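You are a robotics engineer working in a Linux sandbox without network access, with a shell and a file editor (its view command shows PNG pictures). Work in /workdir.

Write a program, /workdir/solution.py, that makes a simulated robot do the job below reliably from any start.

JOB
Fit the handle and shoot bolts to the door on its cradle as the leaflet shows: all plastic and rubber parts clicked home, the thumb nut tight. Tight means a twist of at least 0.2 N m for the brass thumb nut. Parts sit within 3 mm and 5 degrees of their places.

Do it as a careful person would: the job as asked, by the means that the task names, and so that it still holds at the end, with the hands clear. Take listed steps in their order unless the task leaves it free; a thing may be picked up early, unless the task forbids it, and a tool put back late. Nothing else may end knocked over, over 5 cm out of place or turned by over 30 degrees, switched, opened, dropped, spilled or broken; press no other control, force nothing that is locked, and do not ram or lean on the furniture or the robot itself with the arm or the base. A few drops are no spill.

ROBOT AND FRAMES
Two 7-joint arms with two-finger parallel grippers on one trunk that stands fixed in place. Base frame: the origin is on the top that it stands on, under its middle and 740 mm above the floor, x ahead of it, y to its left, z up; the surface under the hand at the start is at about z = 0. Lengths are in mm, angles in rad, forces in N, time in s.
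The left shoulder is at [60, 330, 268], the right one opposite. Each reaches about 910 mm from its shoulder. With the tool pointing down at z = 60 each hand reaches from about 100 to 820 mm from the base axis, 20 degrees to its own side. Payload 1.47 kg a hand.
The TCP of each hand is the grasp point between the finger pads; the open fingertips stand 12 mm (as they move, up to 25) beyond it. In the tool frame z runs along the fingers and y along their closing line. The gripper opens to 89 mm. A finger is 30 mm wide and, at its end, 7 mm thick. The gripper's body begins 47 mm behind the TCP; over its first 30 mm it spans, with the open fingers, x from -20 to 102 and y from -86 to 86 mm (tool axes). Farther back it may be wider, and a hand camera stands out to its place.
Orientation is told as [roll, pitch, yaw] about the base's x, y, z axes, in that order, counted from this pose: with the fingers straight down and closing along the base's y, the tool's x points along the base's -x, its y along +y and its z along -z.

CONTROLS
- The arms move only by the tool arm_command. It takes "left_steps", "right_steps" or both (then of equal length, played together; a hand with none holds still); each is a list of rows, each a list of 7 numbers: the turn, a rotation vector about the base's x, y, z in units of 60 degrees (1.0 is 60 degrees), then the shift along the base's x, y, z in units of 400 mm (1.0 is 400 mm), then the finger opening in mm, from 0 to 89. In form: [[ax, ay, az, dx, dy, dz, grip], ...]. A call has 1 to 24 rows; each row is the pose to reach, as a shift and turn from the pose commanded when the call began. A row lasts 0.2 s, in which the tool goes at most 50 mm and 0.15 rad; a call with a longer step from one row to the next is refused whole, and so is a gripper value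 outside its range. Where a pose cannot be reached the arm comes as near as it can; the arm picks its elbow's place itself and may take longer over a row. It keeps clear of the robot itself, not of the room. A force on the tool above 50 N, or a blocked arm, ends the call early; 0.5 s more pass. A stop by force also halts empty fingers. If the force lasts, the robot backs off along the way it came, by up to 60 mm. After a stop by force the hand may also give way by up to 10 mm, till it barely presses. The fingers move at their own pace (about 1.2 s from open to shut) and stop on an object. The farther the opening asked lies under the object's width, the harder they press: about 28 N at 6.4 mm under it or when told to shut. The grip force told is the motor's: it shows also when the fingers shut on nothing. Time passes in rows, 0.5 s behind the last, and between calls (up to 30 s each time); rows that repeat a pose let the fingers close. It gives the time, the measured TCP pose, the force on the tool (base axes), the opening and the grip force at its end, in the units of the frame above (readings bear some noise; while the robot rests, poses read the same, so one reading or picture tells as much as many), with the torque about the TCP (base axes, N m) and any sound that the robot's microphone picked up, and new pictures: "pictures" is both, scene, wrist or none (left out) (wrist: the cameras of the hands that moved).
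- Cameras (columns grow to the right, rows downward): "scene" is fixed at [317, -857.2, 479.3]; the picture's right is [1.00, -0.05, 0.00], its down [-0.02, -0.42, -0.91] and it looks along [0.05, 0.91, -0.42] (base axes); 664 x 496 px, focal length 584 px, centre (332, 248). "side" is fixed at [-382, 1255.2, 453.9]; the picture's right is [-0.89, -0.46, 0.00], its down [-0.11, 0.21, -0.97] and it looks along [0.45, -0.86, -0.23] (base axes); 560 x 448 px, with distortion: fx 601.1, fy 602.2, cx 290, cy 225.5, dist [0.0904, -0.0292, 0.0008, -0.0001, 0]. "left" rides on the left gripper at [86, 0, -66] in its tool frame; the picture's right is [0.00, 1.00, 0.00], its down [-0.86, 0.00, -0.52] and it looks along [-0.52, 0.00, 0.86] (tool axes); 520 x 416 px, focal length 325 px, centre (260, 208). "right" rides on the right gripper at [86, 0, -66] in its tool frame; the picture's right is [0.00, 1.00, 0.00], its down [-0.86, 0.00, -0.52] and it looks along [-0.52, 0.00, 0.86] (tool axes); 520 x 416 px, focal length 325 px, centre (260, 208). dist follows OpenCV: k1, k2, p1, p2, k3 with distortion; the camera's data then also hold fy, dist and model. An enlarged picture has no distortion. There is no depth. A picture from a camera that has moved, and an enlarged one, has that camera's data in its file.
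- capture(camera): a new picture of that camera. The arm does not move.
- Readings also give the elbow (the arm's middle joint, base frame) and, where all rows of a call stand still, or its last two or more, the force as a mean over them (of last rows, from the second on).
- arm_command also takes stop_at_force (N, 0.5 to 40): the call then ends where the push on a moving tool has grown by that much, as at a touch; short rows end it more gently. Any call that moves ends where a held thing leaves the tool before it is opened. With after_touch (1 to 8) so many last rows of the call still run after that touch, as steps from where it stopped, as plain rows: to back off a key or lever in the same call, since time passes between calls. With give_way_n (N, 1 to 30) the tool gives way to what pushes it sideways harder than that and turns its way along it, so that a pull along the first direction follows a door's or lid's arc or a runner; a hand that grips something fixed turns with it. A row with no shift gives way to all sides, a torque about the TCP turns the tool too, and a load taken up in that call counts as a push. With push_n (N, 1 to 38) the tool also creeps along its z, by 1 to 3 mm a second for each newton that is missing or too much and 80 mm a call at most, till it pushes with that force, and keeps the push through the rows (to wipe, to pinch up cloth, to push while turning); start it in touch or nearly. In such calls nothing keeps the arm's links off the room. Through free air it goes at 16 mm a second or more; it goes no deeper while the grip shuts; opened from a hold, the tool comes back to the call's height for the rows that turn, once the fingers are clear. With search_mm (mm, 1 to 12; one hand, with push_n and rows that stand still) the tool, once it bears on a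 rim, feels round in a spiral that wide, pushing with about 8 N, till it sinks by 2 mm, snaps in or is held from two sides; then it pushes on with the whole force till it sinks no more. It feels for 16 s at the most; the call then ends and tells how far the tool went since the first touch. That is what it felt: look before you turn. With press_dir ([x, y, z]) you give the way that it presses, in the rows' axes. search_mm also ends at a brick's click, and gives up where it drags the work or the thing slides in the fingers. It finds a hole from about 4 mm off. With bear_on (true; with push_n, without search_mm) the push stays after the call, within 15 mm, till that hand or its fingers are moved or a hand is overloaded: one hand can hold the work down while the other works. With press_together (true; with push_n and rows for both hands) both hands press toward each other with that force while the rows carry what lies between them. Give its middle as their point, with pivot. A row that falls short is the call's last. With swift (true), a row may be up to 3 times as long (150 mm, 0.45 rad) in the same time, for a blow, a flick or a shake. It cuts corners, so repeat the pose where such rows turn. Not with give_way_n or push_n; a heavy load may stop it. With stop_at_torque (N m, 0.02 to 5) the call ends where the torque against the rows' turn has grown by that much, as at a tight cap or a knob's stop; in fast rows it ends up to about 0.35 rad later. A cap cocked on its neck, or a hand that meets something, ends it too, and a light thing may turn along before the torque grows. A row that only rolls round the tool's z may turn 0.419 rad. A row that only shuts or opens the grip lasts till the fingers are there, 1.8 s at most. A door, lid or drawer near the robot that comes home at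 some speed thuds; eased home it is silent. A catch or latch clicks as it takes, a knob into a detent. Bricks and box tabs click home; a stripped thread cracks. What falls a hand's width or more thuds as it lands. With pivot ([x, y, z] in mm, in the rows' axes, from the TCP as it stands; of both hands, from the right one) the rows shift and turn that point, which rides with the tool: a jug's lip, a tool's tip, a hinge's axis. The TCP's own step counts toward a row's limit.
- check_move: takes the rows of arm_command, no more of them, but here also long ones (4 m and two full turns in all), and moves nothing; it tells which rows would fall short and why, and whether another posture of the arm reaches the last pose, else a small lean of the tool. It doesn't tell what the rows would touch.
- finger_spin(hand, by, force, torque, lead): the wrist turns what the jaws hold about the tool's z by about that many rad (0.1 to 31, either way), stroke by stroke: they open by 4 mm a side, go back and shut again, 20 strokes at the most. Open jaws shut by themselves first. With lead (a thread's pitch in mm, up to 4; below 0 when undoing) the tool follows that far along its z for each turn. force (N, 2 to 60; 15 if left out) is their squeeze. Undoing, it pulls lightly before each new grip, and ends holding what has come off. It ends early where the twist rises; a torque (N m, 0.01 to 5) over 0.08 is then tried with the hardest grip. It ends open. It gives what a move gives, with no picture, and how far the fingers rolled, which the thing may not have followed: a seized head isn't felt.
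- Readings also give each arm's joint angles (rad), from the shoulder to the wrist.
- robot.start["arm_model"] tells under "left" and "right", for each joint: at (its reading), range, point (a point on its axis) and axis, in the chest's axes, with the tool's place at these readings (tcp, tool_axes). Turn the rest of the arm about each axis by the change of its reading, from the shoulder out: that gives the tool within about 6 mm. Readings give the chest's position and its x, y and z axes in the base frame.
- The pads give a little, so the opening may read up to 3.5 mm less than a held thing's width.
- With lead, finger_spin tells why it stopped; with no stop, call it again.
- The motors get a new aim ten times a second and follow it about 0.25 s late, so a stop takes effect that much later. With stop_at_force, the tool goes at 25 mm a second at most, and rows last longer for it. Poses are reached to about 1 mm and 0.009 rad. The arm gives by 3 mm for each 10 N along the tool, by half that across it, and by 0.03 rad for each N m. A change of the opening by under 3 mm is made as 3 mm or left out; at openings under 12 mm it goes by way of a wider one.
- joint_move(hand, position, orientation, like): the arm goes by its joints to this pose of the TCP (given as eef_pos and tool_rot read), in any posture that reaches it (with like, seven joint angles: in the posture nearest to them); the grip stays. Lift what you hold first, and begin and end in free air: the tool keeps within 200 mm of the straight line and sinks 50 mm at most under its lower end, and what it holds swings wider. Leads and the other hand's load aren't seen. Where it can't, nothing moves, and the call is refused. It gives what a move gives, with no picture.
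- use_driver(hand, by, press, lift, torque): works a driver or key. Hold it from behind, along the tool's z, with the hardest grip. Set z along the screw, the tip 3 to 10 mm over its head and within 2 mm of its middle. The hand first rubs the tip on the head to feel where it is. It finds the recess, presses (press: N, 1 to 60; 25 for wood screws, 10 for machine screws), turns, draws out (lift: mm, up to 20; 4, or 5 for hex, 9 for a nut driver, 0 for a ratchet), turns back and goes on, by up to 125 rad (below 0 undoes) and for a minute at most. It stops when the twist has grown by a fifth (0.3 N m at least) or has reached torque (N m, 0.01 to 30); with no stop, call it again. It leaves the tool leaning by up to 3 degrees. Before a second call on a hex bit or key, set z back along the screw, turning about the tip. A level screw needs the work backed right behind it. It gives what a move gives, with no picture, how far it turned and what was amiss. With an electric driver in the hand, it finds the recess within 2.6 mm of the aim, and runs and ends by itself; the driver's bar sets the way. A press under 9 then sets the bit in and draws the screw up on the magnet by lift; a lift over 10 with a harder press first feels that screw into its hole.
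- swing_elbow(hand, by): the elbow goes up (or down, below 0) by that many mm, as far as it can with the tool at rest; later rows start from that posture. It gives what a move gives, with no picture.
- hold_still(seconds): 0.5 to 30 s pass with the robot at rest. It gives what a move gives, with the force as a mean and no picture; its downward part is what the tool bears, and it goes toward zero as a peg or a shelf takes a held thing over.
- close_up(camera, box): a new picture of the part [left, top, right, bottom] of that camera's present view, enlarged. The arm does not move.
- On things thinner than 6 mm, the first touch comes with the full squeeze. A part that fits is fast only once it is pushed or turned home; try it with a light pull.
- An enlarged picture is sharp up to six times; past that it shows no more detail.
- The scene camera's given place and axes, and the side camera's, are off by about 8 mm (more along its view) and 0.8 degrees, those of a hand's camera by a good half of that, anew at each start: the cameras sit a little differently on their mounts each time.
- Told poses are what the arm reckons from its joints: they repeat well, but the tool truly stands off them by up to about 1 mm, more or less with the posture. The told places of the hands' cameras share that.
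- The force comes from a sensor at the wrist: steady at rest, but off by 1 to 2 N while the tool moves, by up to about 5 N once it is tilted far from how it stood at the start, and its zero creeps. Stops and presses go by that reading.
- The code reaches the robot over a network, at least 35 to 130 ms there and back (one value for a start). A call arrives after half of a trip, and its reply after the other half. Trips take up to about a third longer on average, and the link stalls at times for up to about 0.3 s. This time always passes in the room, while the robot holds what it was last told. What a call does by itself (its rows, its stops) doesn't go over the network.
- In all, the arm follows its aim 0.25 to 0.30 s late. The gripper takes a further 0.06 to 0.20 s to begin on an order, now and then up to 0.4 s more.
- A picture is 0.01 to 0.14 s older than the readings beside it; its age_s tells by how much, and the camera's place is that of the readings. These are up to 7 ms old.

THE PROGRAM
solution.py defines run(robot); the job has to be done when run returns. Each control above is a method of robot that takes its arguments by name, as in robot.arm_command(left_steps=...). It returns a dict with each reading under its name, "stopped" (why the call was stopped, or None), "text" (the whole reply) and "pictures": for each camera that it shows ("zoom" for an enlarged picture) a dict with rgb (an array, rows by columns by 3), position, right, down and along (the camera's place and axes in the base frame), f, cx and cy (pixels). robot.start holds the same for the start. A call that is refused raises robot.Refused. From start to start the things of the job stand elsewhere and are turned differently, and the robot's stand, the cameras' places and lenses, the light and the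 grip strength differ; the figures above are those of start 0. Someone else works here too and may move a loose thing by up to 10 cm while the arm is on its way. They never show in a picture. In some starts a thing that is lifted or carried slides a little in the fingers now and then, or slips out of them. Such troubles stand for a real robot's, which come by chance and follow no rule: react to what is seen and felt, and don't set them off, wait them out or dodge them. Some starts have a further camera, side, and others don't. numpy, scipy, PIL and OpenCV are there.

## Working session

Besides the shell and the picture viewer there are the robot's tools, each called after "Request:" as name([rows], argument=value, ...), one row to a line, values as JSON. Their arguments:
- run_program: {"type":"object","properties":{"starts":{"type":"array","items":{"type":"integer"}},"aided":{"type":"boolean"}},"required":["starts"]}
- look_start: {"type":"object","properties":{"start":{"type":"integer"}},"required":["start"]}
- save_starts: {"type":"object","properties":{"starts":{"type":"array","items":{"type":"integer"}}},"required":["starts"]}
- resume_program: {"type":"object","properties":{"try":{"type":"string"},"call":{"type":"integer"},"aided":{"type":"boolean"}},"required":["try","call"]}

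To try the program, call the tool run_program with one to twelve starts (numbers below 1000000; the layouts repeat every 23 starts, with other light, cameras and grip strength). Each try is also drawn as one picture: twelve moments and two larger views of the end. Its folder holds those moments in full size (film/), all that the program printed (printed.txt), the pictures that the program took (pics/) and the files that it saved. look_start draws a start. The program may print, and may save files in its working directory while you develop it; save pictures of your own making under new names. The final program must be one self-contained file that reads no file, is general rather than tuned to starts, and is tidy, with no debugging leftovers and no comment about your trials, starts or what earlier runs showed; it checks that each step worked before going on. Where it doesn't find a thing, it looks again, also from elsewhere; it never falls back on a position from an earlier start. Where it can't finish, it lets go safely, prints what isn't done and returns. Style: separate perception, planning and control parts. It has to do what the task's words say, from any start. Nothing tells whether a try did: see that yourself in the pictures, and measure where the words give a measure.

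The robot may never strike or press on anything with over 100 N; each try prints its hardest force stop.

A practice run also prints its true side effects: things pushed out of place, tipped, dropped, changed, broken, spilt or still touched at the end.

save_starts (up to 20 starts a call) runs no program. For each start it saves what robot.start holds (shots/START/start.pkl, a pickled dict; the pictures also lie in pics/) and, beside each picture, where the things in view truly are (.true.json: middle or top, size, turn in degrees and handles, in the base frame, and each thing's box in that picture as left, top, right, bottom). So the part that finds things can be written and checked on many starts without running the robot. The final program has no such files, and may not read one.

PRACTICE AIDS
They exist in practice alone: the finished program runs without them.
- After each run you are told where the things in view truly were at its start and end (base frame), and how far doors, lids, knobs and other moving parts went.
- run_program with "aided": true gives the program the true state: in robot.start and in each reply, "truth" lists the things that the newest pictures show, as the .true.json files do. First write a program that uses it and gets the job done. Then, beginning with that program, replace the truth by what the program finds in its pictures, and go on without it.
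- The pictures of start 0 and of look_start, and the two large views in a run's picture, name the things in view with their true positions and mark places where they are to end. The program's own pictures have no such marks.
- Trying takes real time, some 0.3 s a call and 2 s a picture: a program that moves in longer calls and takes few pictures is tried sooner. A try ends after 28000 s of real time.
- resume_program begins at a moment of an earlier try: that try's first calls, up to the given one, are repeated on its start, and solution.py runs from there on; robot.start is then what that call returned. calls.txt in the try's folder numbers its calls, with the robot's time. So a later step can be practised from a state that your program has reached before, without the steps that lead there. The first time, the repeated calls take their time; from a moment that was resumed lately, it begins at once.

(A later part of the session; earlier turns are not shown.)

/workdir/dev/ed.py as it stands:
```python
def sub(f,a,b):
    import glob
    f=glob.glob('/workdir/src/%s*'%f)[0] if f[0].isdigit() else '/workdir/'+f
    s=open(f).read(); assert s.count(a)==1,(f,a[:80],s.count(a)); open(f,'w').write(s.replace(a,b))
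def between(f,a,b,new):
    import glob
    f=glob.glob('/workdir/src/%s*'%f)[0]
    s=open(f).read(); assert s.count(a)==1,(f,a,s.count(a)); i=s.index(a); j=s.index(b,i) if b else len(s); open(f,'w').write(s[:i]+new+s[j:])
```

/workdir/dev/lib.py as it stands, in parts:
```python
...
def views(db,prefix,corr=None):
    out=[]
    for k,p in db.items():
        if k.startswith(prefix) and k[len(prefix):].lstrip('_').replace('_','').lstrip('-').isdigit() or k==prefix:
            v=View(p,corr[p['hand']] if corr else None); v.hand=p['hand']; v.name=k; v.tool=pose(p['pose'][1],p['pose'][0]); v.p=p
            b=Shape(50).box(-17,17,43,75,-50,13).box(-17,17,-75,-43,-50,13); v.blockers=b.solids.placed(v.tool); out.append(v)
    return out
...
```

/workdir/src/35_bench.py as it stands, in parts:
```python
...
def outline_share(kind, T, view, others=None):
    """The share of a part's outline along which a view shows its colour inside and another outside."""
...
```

```bash
cd /workdir && awk 'length>120 {print FILENAME": "FNR}' src/*.py; wc -l src/*.py; sed -n 140,215p src/70_job.py
```

```text
src/70_job.py: 177
   267 src/10_geometry.py
   314 src/20_shapes.py
   225 src/30_fit.py
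   359 src/35_bench.py
    81 src/40_kinematics.py
   471 src/45_planner.py
   198 src/60_control.py
   786 src/70_job.py
  2701 total
        bench.scan(views, KINDS)

    def see_board(self):
        """Looks again where the kit board lies, if it may have been dragged."""
        board, moved, self.board_moved = self.bench.board, self.board_moved, False
        if moved:
            views = self.sweep([board.middle], 340)
            yaws = yaw_of(board.pose) + np.array([-0.06, 0, 0.06])
            found = find_flat(BOARD, views, board.middle, 24, 24, yaws, self.bench.solids([board]), cell=2.0)
            if found.score > 0.3:
                board.pose = found.pose

    def searches(self, kind):
        """Looks for a kind of part in ever more thorough ways, pausing after each."""
        x, y, _ = self.bench.cradle.pose[:3, 3]
        for height, heading, xs, ys, thorough in (
                (520, PI, [350], (40, -220, -480, 300), False),
                (280, 0, [x], (-110, 110), True),
                (360, PI / 2, [170, 480], (-450, -230, -10, 210, 400), True),
                (360, -PI / 2, [120, 340, 560], (-520, -310, -100, 110, 320), True)):
            for point in itertools.product(xs, np.add(ys, y), [0]):
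                self.bench.scan(self.sweep([point], height, heading), [kind], thorough)
                yield

    def inspect(self, part):
        """Looks at a part from close by and notes its pose; tells whether it is there."""
        kind, middle, others = part.kind, part.middle, self.others(part)
        reach, width, radius = 190 + kind.radius, 2 * kind.radius + 60, min(kind.radius, 25)
        headings = [wrap(yaw_of(part.pose) + PI / 2, PI) + a for a in (0, PI)] if kind is BOLT else [None, None]
        try:
            hand = self.face(middle, reach, 0.25, part, radius=radius, heading=headings[0])
        except Trouble:
            self.bench.dismiss(part)
            raise
        views = [hand.look(middle, width)]
        found = resting = pose_from_one(kind, part.pose, views[0], others)
        may_slant = kind in LONG_KINDS and lies_over(self.bench.cradle, part)
        if may_slant or part.failures or found.seen < 60 or found.score * outline_share(kind, found.pose, views[0], others) < 0.5:
            hints = [found.pose, part.pose] if found.score > 0.45 else [part.pose, found.pose]
            self.face(middle, reach, 0.1, part, [hand], radius=radius, unlike=views, heading=headings[1])
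            views.append(hand.look(middle, width))
            found = pose_from_two(kind, hints, views, others)
            share = np.mean([outline_share(kind, found.pose, view, others) for view in views])
            if found.score * max(share, 0.55) < (0.22 if kind is HANDLE else 0.3) or share < 0.22 or found.seen < 70:
                self.bench.dismiss(part)
                self.bench.scan([hand.overview()], [kind], thorough=kind in LONG_KINDS or part.score == 1)
                return False
            if not may_slant and resting.score > 0.5 and kind.misfit(found.pose, resting.pose) < 3.2:
                found = resting
        part.pose, part.views, part.score = found.pose, views, 1.0
        self.bench.drop_doubles(part)
        return True

    def find(self, kind, near):
        """A loose part of a kind, seen from close by. One that is near a point comes first.

        Looks at doubtful sightings take turns with views of other places.
        """
        searches = self.searches(kind)
        for look in range(100):
            part = min(self.bench.loose([kind]), default=None,
                       key=lambda p: (np.linalg.norm(p.middle - near) > 30, p.failures // 2, not p.views))
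            if part is None or (part.score < 0.35 and look % 2):
                if next(searches, "none left") == "none left" and part is None:
                    break
            elif part.views or self.inspect(part):
                return part
        raise Stuck(f"no {kind.name} was found")

    # ---------------------------------------------------------------- handling

    def check_load(self):
        hand, part, held, width = self.load
        part.pose = hand.pose @ held
        if not hand.holds(width):
            raise Trouble(f"the fingers don't hold the {part.kind.name} as they should")
```

```bash
cd /workdir; cat dev/build.py; cat dev/sum.sh
```

```text
"""build.py [--final] [extra files...]: concatenates src/*.py (+ dev extras) into solution.py"""
import glob,sys
args=[a for a in sys.argv[1:] if not a.startswith('--')]
text=''.join(open(f).read() for f in sorted(glob.glob('/workdir/src/*.py'))).rstrip()+'\n'
if '--final' not in sys.argv:
    for a in args+['dev/record.py']: text+='\n\n'+open('/workdir/'+a).read()
compile(text,'solution.py','exec')
open('/workdir/solution.py','w').write(text); print(len(text.splitlines()),'lines')
#!/bin/bash
# sum.sh RUN starts: troubles only
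r=$1; shift
for s in "$@"; do echo "== $s snaps $(grep -c "'snap'" /workdir/runs/$(printf %03d $r)_start$s/out.txt) searches $(grep -c search_mm /workdir/runs/$(printf %03d $r)_start$s/out.txt)"; python /workdir/dev/v.py $r $s 0 9999 0 | sed "s|'head pan, tilt': \[[^]]*\],* *||; s| {}||" | grep -v "STOP [0-9]* ([a-z]* hand): F *$\|< journey\|heard': 'snap'}\|done:\|< calibrate\|mount\|< try_twist\|finge\b\|search_mm\|joint_move REFUSED\|< placement\|== recover\|All steps\|left the tool *$" | cut -c1-150 | uniq -f1 -c | sed 's/^ *1 //'; done
```

```bash
cd /workdir && cat > dev/e50.py <<'EOF'
from ed import *
sub('70','''        if may_slant or part.failures or found.seen < 60 or found.score * outline_share(kind, found.pose, views[0], others) < 0.5:
''','''        doubtful = may_slant or part.failures or found.seen < 60
        if doubtful or found.score * outline_share(kind, found.pose, views[0], others) < 0.5:
''')
EOF
cd dev && PYTHONPATH=. python e50.py && cd .. && awk 'length>120 {print FILENAME": "FNR}' src/*.py; sed -n 1,140p src/70_job.py
```

```text
# ======================================================================================
# The job
# ======================================================================================

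class Stuck(Exception):
    """A step cannot be finished."""


def attempts(count, what):
    yield from range(count)
    raise Stuck(f"{what} failed again and again")


class Worker:
    """Looks around the bench and moves parts on it."""

    def __init__(self, robot):
        self.rig, self.bench = Rig(robot), Bench()
        self.hands = self.rig.hands
        self.failed = []  # hands and tool poses that led to trouble
        self.board_moved = False
        self.load = None  # the hand, the part, its pose in the tool frame and its width

    def planner(self, *without):
        return Planner(self.bench, self.hands, without, self.failed)

    def others(self, part, *more):
        return self.bench.solids([part, *more]).near(part.middle, part.kind.radius + 150)

    # ---------------------------------------------------------------- getting about

    def go(self, hand, target, alone=True):
        """Takes a hand to a pose in free air, with the other one out of its way."""
        if alone:
            self.park(self.hands[1 - hand.side])
        if self.load and self.load[0] is hand:
            _, part, held, _ = self.load
            way = self.planner(part).way(hand, target, apply(held, part.shape.points[::4]))
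        else:
            way = self.planner().way(hand, target)
        if way is None:
            raise Trouble(f"there is no free way for the {hand.name} hand")
        hand.follow(*way)

    def park(self, hand):
        if not hand.parked:
            self.go(hand, self.planner().parking(hand), alone=False)
            hand.parked = True

    def face(self, point, reach, pitch, part=None, hands=None, **wishes):
        """Brings a camera to where it sees a point from so far off, and gives its hand."""
        for _ in range(3):
            choice = self.planner(part).viewpoint(hands or self.hands, np.array(point, float), reach, pitch, **wishes)
            if choice is None:
                break
            try:
                self.go(*choice)
                return choice[0]
            except Trouble:
                self.failed.append(choice)
        raise Trouble(f"no camera can be brought to see {np.round(point)}")

    # ---------------------------------------------------------------- looking

    def sweep(self, points, height, heading=0.0):
        """Views straight down on some points, as far as they can be reached."""
        views = []
        for point in points:
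            try:
                hand = self.face(point, height, 0.55, heading=heading)
                views.append(hand.overview())
            except Trouble as trouble:
                print(trouble)
        return views

    def calibrate(self, hand, door):
        """Finds how the hand's camera sits, from views of the door from several sides. Gives the door's pose."""
        for _ in range(3):
            middle, sightings, views = door[:3, 3] * (1, 1, 0), [], []
            towards = (hand.kinematics.shoulder - middle) * (1, 1, 0)
            point = middle + unit(towards) * np.clip(np.linalg.norm(towards) - 550, 0, 110)
            while len(sightings) < 4 and len(views) < 6:
                views.append(self.face(point, 330, 0.25, hands=[hand], unlike=views).look(point, 600))
                found = find_door(views[-1], middle, 130, 130)
                if found.score > 0.38 and found.seen > 150:
                    sightings.append((views[-1], found.pose))
            if len(sightings) >= 3:
                hand.correction, door, spread = mount_correction(sightings)
                if spread < 1.6:
                    return door
        raise Trouble(f"the {hand.name} camera could not be calibrated")

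    def locate(self, shape, views, centre, half_x, half_y, yaws):
        """The pose of a thing that stands flat in a region. Where some views leave doubt, more are added to them."""
        others = Solids(body for thing in self.bench.things for body in thing.solids.bodies)
        found = find_flat(shape, views, centre, half_x, half_y, yaws, others)
        for heading, aside in ((PI, 0), (PI / 2, 100), (-PI / 2, -100)):
            if found.score < 0.4:
                views += self.sweep([centre + aside * X], 440, heading)
                found = find_flat(shape, views, centre, half_x, half_y, yaws, others)
        if found.score < 0.25:
            raise Trouble("the cradle, the kit board or the bolt rest was not found")
        return found.pose

    def explore(self):
        for _ in attempts(3, "looking at the bench"):
            self.bench.clear()
            try:
                return self.map_bench()
            except Trouble as trouble:
                print(trouble)

    def map_bench(self):
        """Finds the door, calibrates the cameras on it, and maps the bench around it."""
        bench = self.bench
        for hand in self.hands:
            self.park(hand)
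        views = []
        for y, heading in ((-150, 0), (200, 0), (-500, 0), (0, PI), (-350, PI), (450, 0), (-750, 0)):
            views += self.sweep([(350, y, 0)], 520, heading)
            found = find_door(views[-1], (440, y, 0), 200, 400) if views else Fit(None, 0, 0)
            if found.score > 0.38 and found.seen > 200:
                break
        else:
            raise Trouble("the door was not found")
        door = found.pose
        for hand in self.hands[::-1]:
            hand.jaws(0)
            door = self.calibrate(hand, door)
            own = [y for y in door[1, 3] + np.array([50, -210, -470, 310]) if (y > 40) == (hand.side == 0)]
            views += self.sweep([(330, y, 0) for y in own if abs(y - views[0].eye[1]) > 60], 520)
        for view in views:
            view.pose = view.told @ min(self.hands, key=lambda hand: hand.name != view.camera).correction
        bench.door = bench.add(DOOR, door)
        bench.cradle = bench.add(CRADLE, self.locate(CRADLE, views, (280, door[1, 3], 0), 110, 150, SQUARE))
        bench.find_neighbours(views)
        x, y, _ = bench.cradle.pose[:3, 3]
        bench.board = bench.add(BOARD, self.locate(BOARD, views, (x + 20, y - 320, 0), 100, 120, SQUARE))
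        bench.add(RACK, self.locate(STOCKED_RACK, views, (330, y + 310, 0), 230, 120, np.arange(-12, 13) * 0.05))
        bench.scan(views, KINDS)
```

```bash
cd /workdir && sed -n 208,520p src/70_job.py
```

```text
        raise Stuck(f"no {kind.name} was found")

    # ---------------------------------------------------------------- handling

    def check_load(self):
        hand, part, held, width = self.load
        part.pose = hand.pose @ held
        if not hand.holds(width):
            raise Trouble(f"the fingers don't hold the {part.kind.name} as they should")

    def pick(self, part, grip):
        """Takes a part and lifts it a little. Tells False if a light pull shows that it is fast."""
        hand, kind = grip.hand, part.kind
        self.go(hand, shifted(grip.tool, HEADROOM * Z))
        hand.jaws(grip.opening)
        view, part.views = hand.look(part.middle, 2 * kind.radius + 40), []
        found = fit(kind.shape, grip.part, [view], RESTING, (4, 2, 1, 0.5), self.others(part))
        if found.seen > 25 and (found.score < 0.35 or kind.misfit(found.pose, grip.part) > 4):
            raise Trouble(f"the {kind.name} is not where it was seen")
        held = inverse(grip.tool) @ grip.part
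        tool = found.pose @ inverse(held) if found.seen > 25 else grip.tool
        closing = tool[:3, 1]
        if abs(closing[2]) > 0.15:
            hand.move(shifted(tool, 15 * unit(Z - closing[2] * closing)), stride=5, stop_at_force=5)
        dip = grip.room + 2.5 if kind in THIN_KINDS and grip.room < 2 else 0  # thin parts are taken at the ground
        hand.move(shifted(tool, -dip * Z), stride=5, stop_at_force=3 if dip else 5)
        if distance(hand.pose, shifted(tool, -dip / 2 * Z)) > 2.5 + dip / 6:
            raise Trouble(f"the fingers met something on their way to the {kind.name}")
        hand.jaws(0)
        if not hand.holds(grip.width):
            hand.jaws(grip.opening)
            raise Trouble(f"the fingers did not shut on the {kind.name} as they should")
        offset = apply(inverse(hand.pose), tool[:3, 3]) * (1, 0, 1)
        self.load, self.rig.loss = (hand, part, shifted(held, offset), grip.width), {}
        if not self.lift(grip.opening):
            return False
        self.check_load()
        return True

    def lift(self, opening):
        """Raises the load a little. Lets go, and tells False, if a light pull shows that it is fast on the door."""
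        hand, part = self.load[:2]
        if self.bench.door.solids.clearance(part.middle[None])[0] < 40 and part.middle[2] > CRADLE_TOP:
            start = hand.pose
            for _ in range(3):
                hand.move(shifted(start, 9 * Z), stride=2, stop_at_force=4)
                if hand.pose[2, 3] > start[2, 3] + 4:
                    break
            else:
                self.let_go(opening)
                return False
        hand.rise(30)
        return True

    def let_go(self, opening):
        hand, part, held, _ = self.load
        part.pose, self.load = hand.pose @ held, None
        hand.jaws(opening)
        hand.rise(HEADROOM)

    def hover(self, grip, berths):
        """Carries the load over its berth and looks how it sits in the fingers.

        Where it has slid, another way to place it is planned. Gives the grip and the view.
        """
        hand, part, held, width = self.load
        planner = self.planner(part)
        for _ in range(4):
            below = planner.coarse.room_at([grip.part], part.shape.points[::4])[0, 0]
            self.go(hand, shifted(grip.tool, (max(-below, 0) + 24) * Z))
            self.check_load()
            view = hand.look((part.middle + apply(grip.part, part.kind.middle)) / 2, 2 * part.kind.radius + 70)
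            found = pose_in_hand(part.kind, part.pose, hand.pose, view)
            slid = part.kind.misfit(found.pose, part.pose) > part.kind.tolerance
            held = inverse(hand.pose) @ found.pose
            self.load = hand, part, held, width
            self.check_load()
            if not slid:
                return grip, view
            grip = (planner.placement(hand, part.kind, held, width, [grip.berth])
                    or planner.placement(hand, part.kind, held, width, berths)
                    or planner.placement_aside(hand, part, held, width))
            if grip is None:
                break
        raise Trouble(f"the {part.kind.name} has slid in the fingers")

    def seat_in_sight(self, part, seat, anchor, views):
        """A part's seat as some views show it. A shoot bolt's tip is aimed at its notch in the door's wall."""
        seen = seat_as_seen(seat, anchor, views, self.others(part, anchor) + part.solids)
        if part.kind is not BOLT:
            return seen
        door = self.bench.door
        notch = seat_as_seen(seat @ at(180), door, views, self.others(part, door) + part.solids)
        return pose(align(seen[:3, 0], (notch - seen)[:3, 3]) @ seen[:3, :3], seen[:3, 3])

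    def lower(self, hand, target, grip):
        """Lowers the load till it is home or nearly. Where it catches, the hand yields, then feels for the hole."""
        part, anchor = self.load[1], grip.berth.anchor

        def height():
            return hand.pose[2, 3] - target[2, 3]

        def sink(to):
            return hand.move(shifted(target, to * Z), stride=4.5, stop_at_force=3)

        top, bottom = height(), -min(grip.berth.release + 1, grip.room - 0.3)
        hand.move(shifted(target, (top - 11) * Z))
        stopped = sink(top - 20) or sink(bottom)
        if anchor is None or not stopped or height() < 0.6:
            return True
        self.board_moved |= anchor is self.bench.board
        steady = anchor is not self.bench.board and part.kind not in (WASHER, HANDLE)
        yielding, feeling = {"push_n": 6, "give_way_n": 1.5}, {"push_n": 8, "search_mm": 3}
        for push in [yielding] + [feeling if steady else yielding] * 2:
            hand.bear_down(4, **push)
            hand.change_push(-0.85 * max(hand.force[2], 0))
            self.check_load()
            if height() > 1.6:
                hand.move(shifted(hand.pose, (bottom - height()) * Z), stride=4.5, stop_at_force=3)
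            if height() < 1.6 or distance(hand.pose, shifted(target, height() * Z)) > 6:
                break
        return height() < 1.6

    def place(self, grip, berths=()):
        """Puts the load down at a berth, lets go and looks whether it is there."""
        hand, part = self.load[:2]
        for nearer in (0.0, 1.4, -1.4):
            grip, view = self.hover(grip, berths)
            berth, seat = grip.berth, grip.part
            if berth.anchor:
                seat = self.seat_in_sight(part, seat, berth.anchor, [view])
            held = self.load[2]
            if not part.kind.folds:
                seat = pose(align((grip.tool @ held)[:3, 2], seat[:3, 2]) @ (grip.tool @ held)[:3, :3], seat[:3, 3])
            target = shifted(seat @ inverse(held), nearer * unit(np.cross(grip.tool[:3, 1], Z)))
            if self.lower(hand, target, grip):
                break
            if not self.lift(grip.opening):
                return
        else:
            raise Trouble(f"the {part.kind.name} did not go into its place")
        self.let_go(grip.opening)
        lying = shifted(seat, (berth.perch - berth.release) * Z)
        view = hand.look(apply(lying, part.kind.middle), 2 * part.kind.radius + 50)
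        found = fit(part.shape, lying, [view], (0.02, 0.02, 0.1, 2, 2, 0.5), (2.5, 1.2, 0.6), self.others(part))
        part.pose, part.failures = lying, 0
        if found.score > 0.42 and part.kind.misfit(found.pose, lying) < 5:
            part.pose, part.views = found.pose, [view] * (found.score > 0.5 and part.kind in SMALL_KINDS)

    def carry(self, part, seats=()):
        """Takes a part one stage towards the first of some seats, or aside. Tells False if it proves to be fast."""
        self.see_board()
        planner = self.planner(part)
        _, first, second = planner.journey(part, seats)
        if first is None or part.failures % 4 == 3:
            part.failures += 1
            self.make_room(part, seats)
            return True
        grip = first
        try:
            if not self.pick(part, first):
                return False
            grip = second
            self.place(second, [*seats, *planner.stands(part.kind)])
        except Trouble:
            self.failed.append((grip.hand, grip.tool))
            part.failures += 1
            self.recover(grip.hand)
            raise
        return True

    def recover(self, hand):
        """Frees a hand after trouble, setting down what it holds on a free spot."""
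        if not self.load:
            return hand.rise(30)
        _, part, held, width = self.load
        part.pose, tips = hand.pose @ held, apply(hand.pose, [fingertip(hand.gap) * Z])
        if not hand.holds(width) and self.others(part).clearance(tips)[0] < 15:
            return self.let_go(max(width, hand.gap) + 5)  # the fingers may have shut on something else
        if not self.lift(width + 5):
            return
        for _ in range(3):
            part.pose = hand.pose @ held
            grip = hand.gap > 1.5 and self.planner(part).placement_aside(hand, part, held, hand.gap + 2)
            try:
                if grip:
                    self.go(hand, shifted(grip.tool, 40 * Z))
                break
            except Trouble:
                self.failed.append((hand, grip.tool))
        if hand.gap > 1.5:
            hand.move(shifted(hand.pose, -hand.pose[2, 3] * Z), stride=5, stop_at_force=3)
            self.let_go(min(hand.gap + 12, 89))
        else:
            part.pose, self.load = self.rig.loss.get(hand, hand.pose) @ held, None
            part.pose = shifted(part.pose, (self.others(part).level_under(part.middle) + 8 - part.middle[2]) * Z)

    def shove(self, part):
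        """Pushes or drags a part to where it lies more freely; tells whether there was a way to."""
        choice = self.planner(part).shove(part)
        if choice is None:
            return False
        hand, tool, shift, dragging = choice
        try:
            self.go(hand, shifted(tool, HEADROOM * Z))
            hand.jaws(0)
            start = tool
            flat = part.kind in THIN_KINDS and self.others(part).level_under(part.middle) > part.middle[2] - 4
            if dragging or flat:
                hand.move(shifted(tool, -4 * Z), stride=3, stop_at_force=2)
                start = hand.pose if distance(hand.pose, tool) < 5 else tool
            hand.reach(start, stride=5, stop_at_force=5)
            if dragging:
                hand.change_push(3 - max(hand.force[2], 0))
                start = hand.pose
                hand.move(shifted(start, shift), stride=3, stop_at_force=14)
            else:
                for _ in range(3):  # a part that sticks for a moment is pushed on
                    if not hand.move(shifted(start, shift + 3 * unit(shift)), stride=5, stop_at_force=6):
                        break
            part.pose = shifted(part.pose, (hand.pose - start)[:3, 3] * (1, 1, 0))
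            hand.move(shifted(hand.pose, 4 * Z if dragging else -3 * unit(shift)))
        except Trouble:
            self.failed.append((hand, tool))
            raise
        finally:
            part.views = []
            hand.rise(HEADROOM)
        return True

    def clear_away(self, part):
        """Carries or pushes aside a part that is in the way; tells whether there was a way to."""
        if not (part.views or self.inspect(part)):
            return True
        if self.planner(part).journey(part)[1] is None:
            part.failures += 2
            return self.shove(part)
        self.carry(part)
        part.failures += 1
        return True

    def make_room(self, part, seats):
        """Helps a part that can't be taken: by moving aside a loose part near it or its goal, or by pushing it."""
        if part.failures == 1:
            part.views = []
            return
        places = np.array([part.middle] + [apply(seat.pose, part.kind.middle) for seat in seats[:1]])
        spans = {other: np.linalg.norm(places - other.middle, axis=1).min() - other.kind.radius
                 for other in self.bench.loose() if other is not part and other.failures < 2}
        near = sorted((other for other in spans if spans[other] < 70), key=spans.get)[:3]
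        in_way = (other for other in near if part.failures > 4
                  or other.kind not in THIN_KINDS and self.planner(part, other).journey(part, seats)[1])
        if not (any(map(self.clear_away, in_way)) or self.shove(part) or any(map(self.clear_away, near))):
            part.views = []
            if part.failures > 4:
                self.bench.dismiss(part)
            raise Trouble(f"no way was found to take the {part.kind.name}")


class Fitter(Worker):
    """Does the leaflet's steps."""

    CARE = 10.0

    def seat(self, x, y, z, release, anchor, perch=0.0, yaw=0.0):
        """A berth given in the frame of the door."""
        return Berth(self.bench.door.pose @ at(x, y, z, yaw), release, self.CARE, anchor, perch)

    def seat_under(self, part, berth):
        """A berth's pose as the views of a part show it, if they show the part at home or perched there."""
        kind = part.kind
        if np.linalg.norm(part.middle - apply(berth.pose, kind.middle)) > 15:
            return None
        seat = self.seat_in_sight(part, berth.pose, berth.anchor, part.views)
        sight = part.middle - part.views[0].eye  # a single view doesn't tell how far off the part is
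        for height in (0, berth.perch):
            rise = np.clip(apply(seat, kind.middle)[2] + height - part.middle[2], -2.5, 2.5) * (len(part.views) == 1)
            if kind.misfit(shifted(part.pose, rise * sight / sight[2]), shifted(seat, height * Z)) < kind.tolerance:
                return seat
        return None

    def fit_part(self, kind, seats, fasten):
        """Brings a part to the first of some seats and makes it fast there; gives the seat that it has filled."""
        self.rig.clicks, tries = 0, 0
        for _ in attempts(40, f"fitting a {kind.name}"):
            try:
                part, fast = self.find(kind, apply(seats[0].pose, kind.middle)), False
                berth = min(seats, key=lambda berth: distance(berth.pose, part.pose))
                seat = self.seat_under(part, berth)
                if seat is None or berth is not seats[0] or tries >= 2:
                    self.rig.clicks, tries = 0, 0
                    fast = not self.carry(part, seats) and seat is not None
                    if not fast:
                        continue
                tries += 1
                if fasten is None or fasten(part, berth._replace(pose=seat)) or (fast and kind is not NUT):
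                    part.loose, part.pose = False, part.pose if kind is CRANK else kind.twin(seat, part.pose)
                    return berth
                part.views = []
            except Trouble as trouble:
                print(trouble)

    def fit_parts(self, kind, seats, fasten=None):
        """Fills some seats in their order. Those that are still free can hold a part while it is gripped anew."""
        while seats:
            filled = self.fit_part(kind, seats, fasten)
            seats = [berth for berth in seats if berth is not filled]

    def bring_tips(self, part, point, gap, opening, leans):
        """Brings the fingertips over a point of a seated part. Gives the hand and the pose that touches it."""
        choice = self.planner(part).touch(point, gap, opening - gap, leans)
        if choice is None:
            raise Trouble(f"the fingers can't get at the {part.kind.name}")
```

```bash
cd /workdir && sed -n 520,790p src/70_job.py
```

```text
            raise Trouble(f"the fingers can't get at the {part.kind.name}")
        hand, tool = choice
        try:
            self.go(hand, shifted(tool, HEADROOM * Z))
        except Trouble:
            self.failed.append(choice)
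            raise
        hand.jaws(opening)
        return choice

    def press(self, part, berth):
        """Presses a part home with the fingertips; tells whether it clicked."""
        point = apply(berth.pose, part.shape.solids.corners[:, 2].max() * Z)
        gap = 15.0 if part.kind is BUSH else 0.0
        hand, tool = self.bring_tips(part, point, gap, gap, np.radians((0,) if gap else (0, 8, -8, 16, -16)))
        hand.move(shifted(tool, (berth.perch + 3.5) * Z), stride=5, stop_at_force=5)
        if distance(hand.pose, tool) < berth.perch + 6:
            for push in (13, 25, 37):
                hand.bear_down(6, push_n=push, give_way_n=2)
                if self.rig.clicks > 0:
                    break
            else:
                hand.change_push(43 - max(hand.force[2], 35))
            hand.change_push(-max(hand.force[2], 0))
        hand.rise(HEADROOM)
        if self.rig.clicks < 1:
            self.failed.append((hand, tool))
        return self.rig.clicks > 0

    def tighten(self, nut, berth):
        """Runs the nut down the stud; tells whether it then resists a twist of over 0.2 N m."""
        lowest = berth.pose[2, 3] + 4
        hand, tool = self.bring_tips(nut, np.r_[nut.pose[:2, 3], max(nut.pose[2, 3] + 4, lowest)], 24.8, 38.0, [0.0])
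        hand.reach(tool, stride=5, stop_at_force=5)
        twist = 0.0
        for _ in range(7):
            reply = self.rig.call("finger_spin", hand=hand.name, by=31, force=20, torque=0.27, lead=1)
            hand.opening = hand.gap
            hand.move(shifted(hand.pose, max(lowest + fingertip(24.8) - hand.pose[2, 3], 0) * Z))
            if reply["stopped"] and "twist" in reply["stopped"]:
                twist = self.try_twist(hand)
                if twist > 0.215:
                    break
        hand.rise(60)
        view = hand.look(apply(berth.pose, NUT.middle), 70)
        axis = pose(berth.pose[:3, :3], np.r_[berth.anchor.pose[:2, 3], berth.pose[2, 3]])
        seat = seat_as_seen(axis, berth.anchor, [view], self.others(nut, berth.anchor))
        found = fit(NUT.shape, seat, [view], (0.01, 0.01, 0.01, 0.3, 0.3, 4), (4, 2, 1, 0.5), self.others(nut))
        nut.pose = found.pose
        print(f"the thumb nut resists {twist:.2f} N m, {found.pose[2, 3] - seat[2, 3]:.1f} mm above its seat")
        return twist > 0.215 and found.pose[2, 3] - seat[2, 3] < 3.5

    def try_twist(self, hand):
        """Turns the nut on with the hardest grip, and gives the largest twist that it resisted."""
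        opening, twists = hand.opening, []
        hand.jaws(0)
        rest = hand.twist
        for _ in range(4):
            self.rig.play({hand: [hand.pose @ at(yaw=0.012 * k) for k in (1, 2, 2)]})
            twists.append(abs(hand.twist - rest))
            if twists[-1] > 0.25:
                break
        hand.jaws(opening)
        return max(twists)

    # ---------------------------------------------------------------- the door

    def clear_cradle(self):
        """Moves aside the loose parts that lie on the cradle or in the door."""
        bench = self.bench
        bench.scan(self.sweep([bench.cradle.pose[:3, 3]], 400), SMALL_KINDS)
        for _ in attempts(20, "clearing the cradle"):
            parts = [part for part in bench.loose() if lies_over(bench.cradle, part) or lies_over(bench.door, part)]
            if not parts:
                return
            try:
                if parts[0].views or self.inspect(parts[0]):
                    self.carry(parts[0])
            except Trouble as trouble:
                print(trouble)

    def nest_handle(self):
        """Puts the handle into its nest, or sees to it that it still lies there."""
        self.clear_cradle()
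        for handle in self.bench.fitted(HANDLE):
            handle.loose, handle.views = True, []
        # Aimed at the tab by the spindle: one that met the lever's end would tilt the handle in the fingers.
        seat = self.bench.cradle.pose @ at(SPINDLE_X, 1.0, CRADLE_FLOOR, -PI / 2)
        self.fit_parts(HANDLE, [Berth(seat, 2.5, self.CARE, self.bench.cradle)])

    def see_door(self, first_heading):
        """The door's pose, from above its last known place."""
        bench, door = self.bench, self.bench.door
        others, middle, views = bench.solids([door]), door.pose[:3, 3], []
        for heading in (0, PI, PI / 2, -PI / 2):
            views += self.sweep([middle], 420, first_heading + heading)
            poses = [door.pose, shifted(door.pose, -middle[2] * Z)]
            poses += [bench.cradle.pose @ at(z=CRADLE_TOP + height) for height in (0, 8)]
            poses += [find_door(view, middle * (1, 1, 0), 130, 130).pose for view in views[-1:]]
            found = best_fit(DOOR, poses, views[-1:], (0.05, 0.05, 0.05, 6, 6, 3), (6, 3, 1.5, 0.8), others)
            if found.score < 0.36 and len(views) > 1:
                found = find_fallen_door(views, middle, others)
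            if found.score > (0.36 if len(views) < 3 else 0.28) and found.seen > 200:
                return found.pose
        raise Stuck("the door is lost from sight")

    def set_jaws(self, opening):
        for hand in self.hands:
            hand.opening = opening
        self.rig.play({hand: [hand.pose] for hand in self.hands})

    def grip_door(self, grips):
        """Shuts both hands on the door's wall, and gives their poses in the door's frame."""
        door, targets = self.bench.door, {}
        for hand in self.hands:
            found = fit(DOOR, door.pose, [hand.look(apply(hand.pose, (0, 0, 70)), 300)],
                        (0.003, 0.003, 0.01, 3, 3, 0.5), (4, 2, 1, 0.5), self.bench.solids([door]))
            planned, seen = door.pose @ grips[hand], found.pose @ grips[hand]
            if found.score < 0.3 or distance(seen, planned) > 5:
                raise Trouble("the door is not where it was seen")
            targets[hand] = pose(planned[:3, :3], seen[:3, 3])
        if self.rig.move(targets, stride=5, stop_at_force=6):
            raise Trouble("the fingers met something on their way to the door")
        self.set_jaws(0)
        return {hand: inverse(door.pose) @ hand.pose for hand in self.hands}

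    def move_door(self, grips, target, **options):
        """Takes the held door to a pose, and notes how far it has come; tells why it was stopped."""
        if not all(0.7 < hand.gap < 5 for hand in self.hands):
            raise Trouble("the fingers don't hold the door as they should")
        stopped = self.rig.move({hand: target @ grip for hand, grip in grips.items()}, **options)
        lag = np.mean([(hand.pose - target @ grip)[:3, 3] for hand, grip in grips.items()], axis=0)
        self.bench.door.pose = shifted(target, lag)
        return stopped

    def lift_door(self, grips, goal):
        """Takes the held door up and over to another place, where it clears the spindle."""
        start = self.bench.door.pose
        first, last = (shifted(T, (112 - apply(T, DOOR.solids.corners)[:, 2].min()) * Z) for T in (start, goal))
        across = difference(last, first)
        shares = np.linspace(0, 1, int(np.linalg.norm(across[:3]) / 0.12) + 2)
        for waypoint in (shifted(start, 12 * Z), *(moved(first, share * across) for share in shares)):
            if self.move_door(grips, waypoint, stride=25):
                raise Trouble("the door slipped or met something on its way")

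    def set_door_down(self):
        """Lowers the hands that still hold the door till it rests on something."""
        for _ in range(2):
            ends = {hand: shifted(hand.pose, (28 - hand.pose[2, 3]) * Z) for hand in self.hands if 0.7 < hand.gap < 12}
            if not ends or "left the tool" not in (self.rig.move(ends, stride=5, stop_at_force=6) or ""):
                return

    def carry_door(self, goal, home):
        """Lifts the door with both hands and lowers it at a goal. Where it catches on the spindle, it goes home."""
        door = self.bench.door
        grips = self.planner(door).door_grips([door.pose, goal, home])
        if grips is None:
            raise Trouble("no way was found to hold the door")
        for hand in sorted(self.hands, key=lambda hand: hand.parked):
            self.go(hand, shifted(door.pose @ grips[hand], 60 * Z), alone=False)
        self.set_jaws(18)
        try:
            grips = self.grip_door(grips)
            self.lift_door(grips, goal)
            views = [hand.look(apply(hand.pose, (0, 0, 30)), 300) for hand in self.hands]
            above = door.pose
            found = fit(DOOR, above, views, (0.02, 0.02, 0.02, 3, 3, 3), (6, 3, 1.5, 0.8))
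            if found.score > 0.35 and door_misfit(found.pose, above) > 2.5:
                grips = {hand: inverse(found.pose) @ hand.pose for hand in self.hands}
                self.move_door(grips, shifted(goal, (above - goal)[2, 3] * Z), stride=10)
            for _ in range(2):
                self.move_door(grips, shifted(goal, -Z), stride=4.5, stop_at_force=8)
            if door.pose[2, 3] > CRADLE_TOP + 10:
                self.lift_door(grips, home)
                self.move_door(grips, shifted(home, 20 * Z), stride=25)
                raise Trouble("the door caught on the spindle")
        except Trouble:
            self.set_door_down()
            raise
        finally:
            self.set_jaws(18)
            self.rig.move({hand: shifted(hand.pose, 70 * Z) for hand in self.hands}, stride=30)

    def lay_door(self):
        """Lays the door on the cradle. One that has come down elsewhere first goes back, to show the handle."""
        door, seat = self.bench.door, self.bench.cradle.pose @ at(z=CRADLE_TOP)
        home = door.pose
        self.clear_cradle()
        for attempt in attempts(12, "laying the door on the cradle"):
            door.pose = self.see_door(attempt // 3 * PI)
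            if door_is_seated(door.pose, seat):
                door.pose = seat
                return
            misfit, on_bench = door_misfit(door.pose, seat), apply(door.pose, DOOR.solids.corners)[:, 2].max() < 32
            if on_bench:
                home = door.pose
                if attempt:
                    self.nest_handle()
            try:
                self.carry_door(seat if on_bench or misfit < 16 else home, home)
            except Trouble as trouble:
                print(trouble)

    # ---------------------------------------------------------------- the steps

    def steps(self):
        """The leaflet's steps in their order, each with what does it."""
        bench = self.bench

        def last(kind):
            return bench.fitted(kind)[-1]

        def hub(kind):
            return apply(inverse(bench.door.pose), last(kind).pose[:3, 3])[:2]

        def pin(side):
            crank = CRANK.twin(last(CRANK).pose, bench.door.pose)
            return apply(inverse(bench.door.pose) @ crank, (20 * side, 0, 0))[:2]

        def bolts():
            for side in (-1, 1):
                x, y = pin(side)
                yaw = np.arctan2(-180 * side - y, SPINDLE_X + 20 * side - x)
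                self.fit_parts(BOLT, [self.seat(x, y, BOSS_TOP, 4, last(CRANK), yaw=yaw)])

        def lay(kind, z, release, anchor):
            self.fit_parts(kind, [self.seat(*hub(anchor), z, release, last(anchor))])

        def click(kind, places, z, anchor):
            self.fit_parts(kind, [self.seat(*place, z, 2.5, anchor, perch=1.7) for place in places], self.press)

        def nut():
            self.fit_parts(NUT, [self.seat(*hub(CRANK), 33, 6.5, last(CRANK), perch=6)], self.tighten)

        return [("look at the bench", self.explore),
                ("put the handle into its nest", self.nest_handle),
                ("lay the door on the cradle", self.lay_door),
                ("click the bush home", lambda: click(BUSH, [hub(HANDLE)], 6, last(HANDLE))),
                ("put the crank on the spindle", lambda: lay(CRANK, 14, 0.5, HANDLE)),
                ("put the shoot bolts on their pins", bolts),
                ("click the clips home", lambda: click(CLIP, [pin(-1), pin(1)], 22, last(CRANK))),
                ("click the bolt guides home", lambda: click(GUIDE, GUIDE_BOSSES, BOSS_TOP, bench.door)),
                ("put the washer on", lambda: lay(WASHER, 30, 3, CRANK)),
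                ("tighten the thumb nut", nut),
                ("click the buffers home", lambda: click(BUFFER, BUFFER_BOSSES, 12, bench.door))]

    def work(self):
        """Does the steps; gives those that are not done."""
        steps = self.steps()
        try:
            while steps:
                steps[0][1]()
                print("done:", steps.pop(0)[0])
        except (Stuck, Trouble) as trouble:
            print(trouble)
        for hand in self.hands:
            try:
                if self.load and self.load[0] is hand:
                    self.recover(hand)
                self.park(hand)
            except Trouble as trouble:
                print(trouble)
        return [name for name, _ in steps]


def run(robot):
    undone = Fitter(robot).work()
    print("NOT DONE: " + "; ".join(undone) if undone else "All steps are done.")
```

```bash
cd /workdir && python dev/build.py dev/trace.py && cp solution.py /tmp/sol_run41.py
```

```text
2808 lines
```

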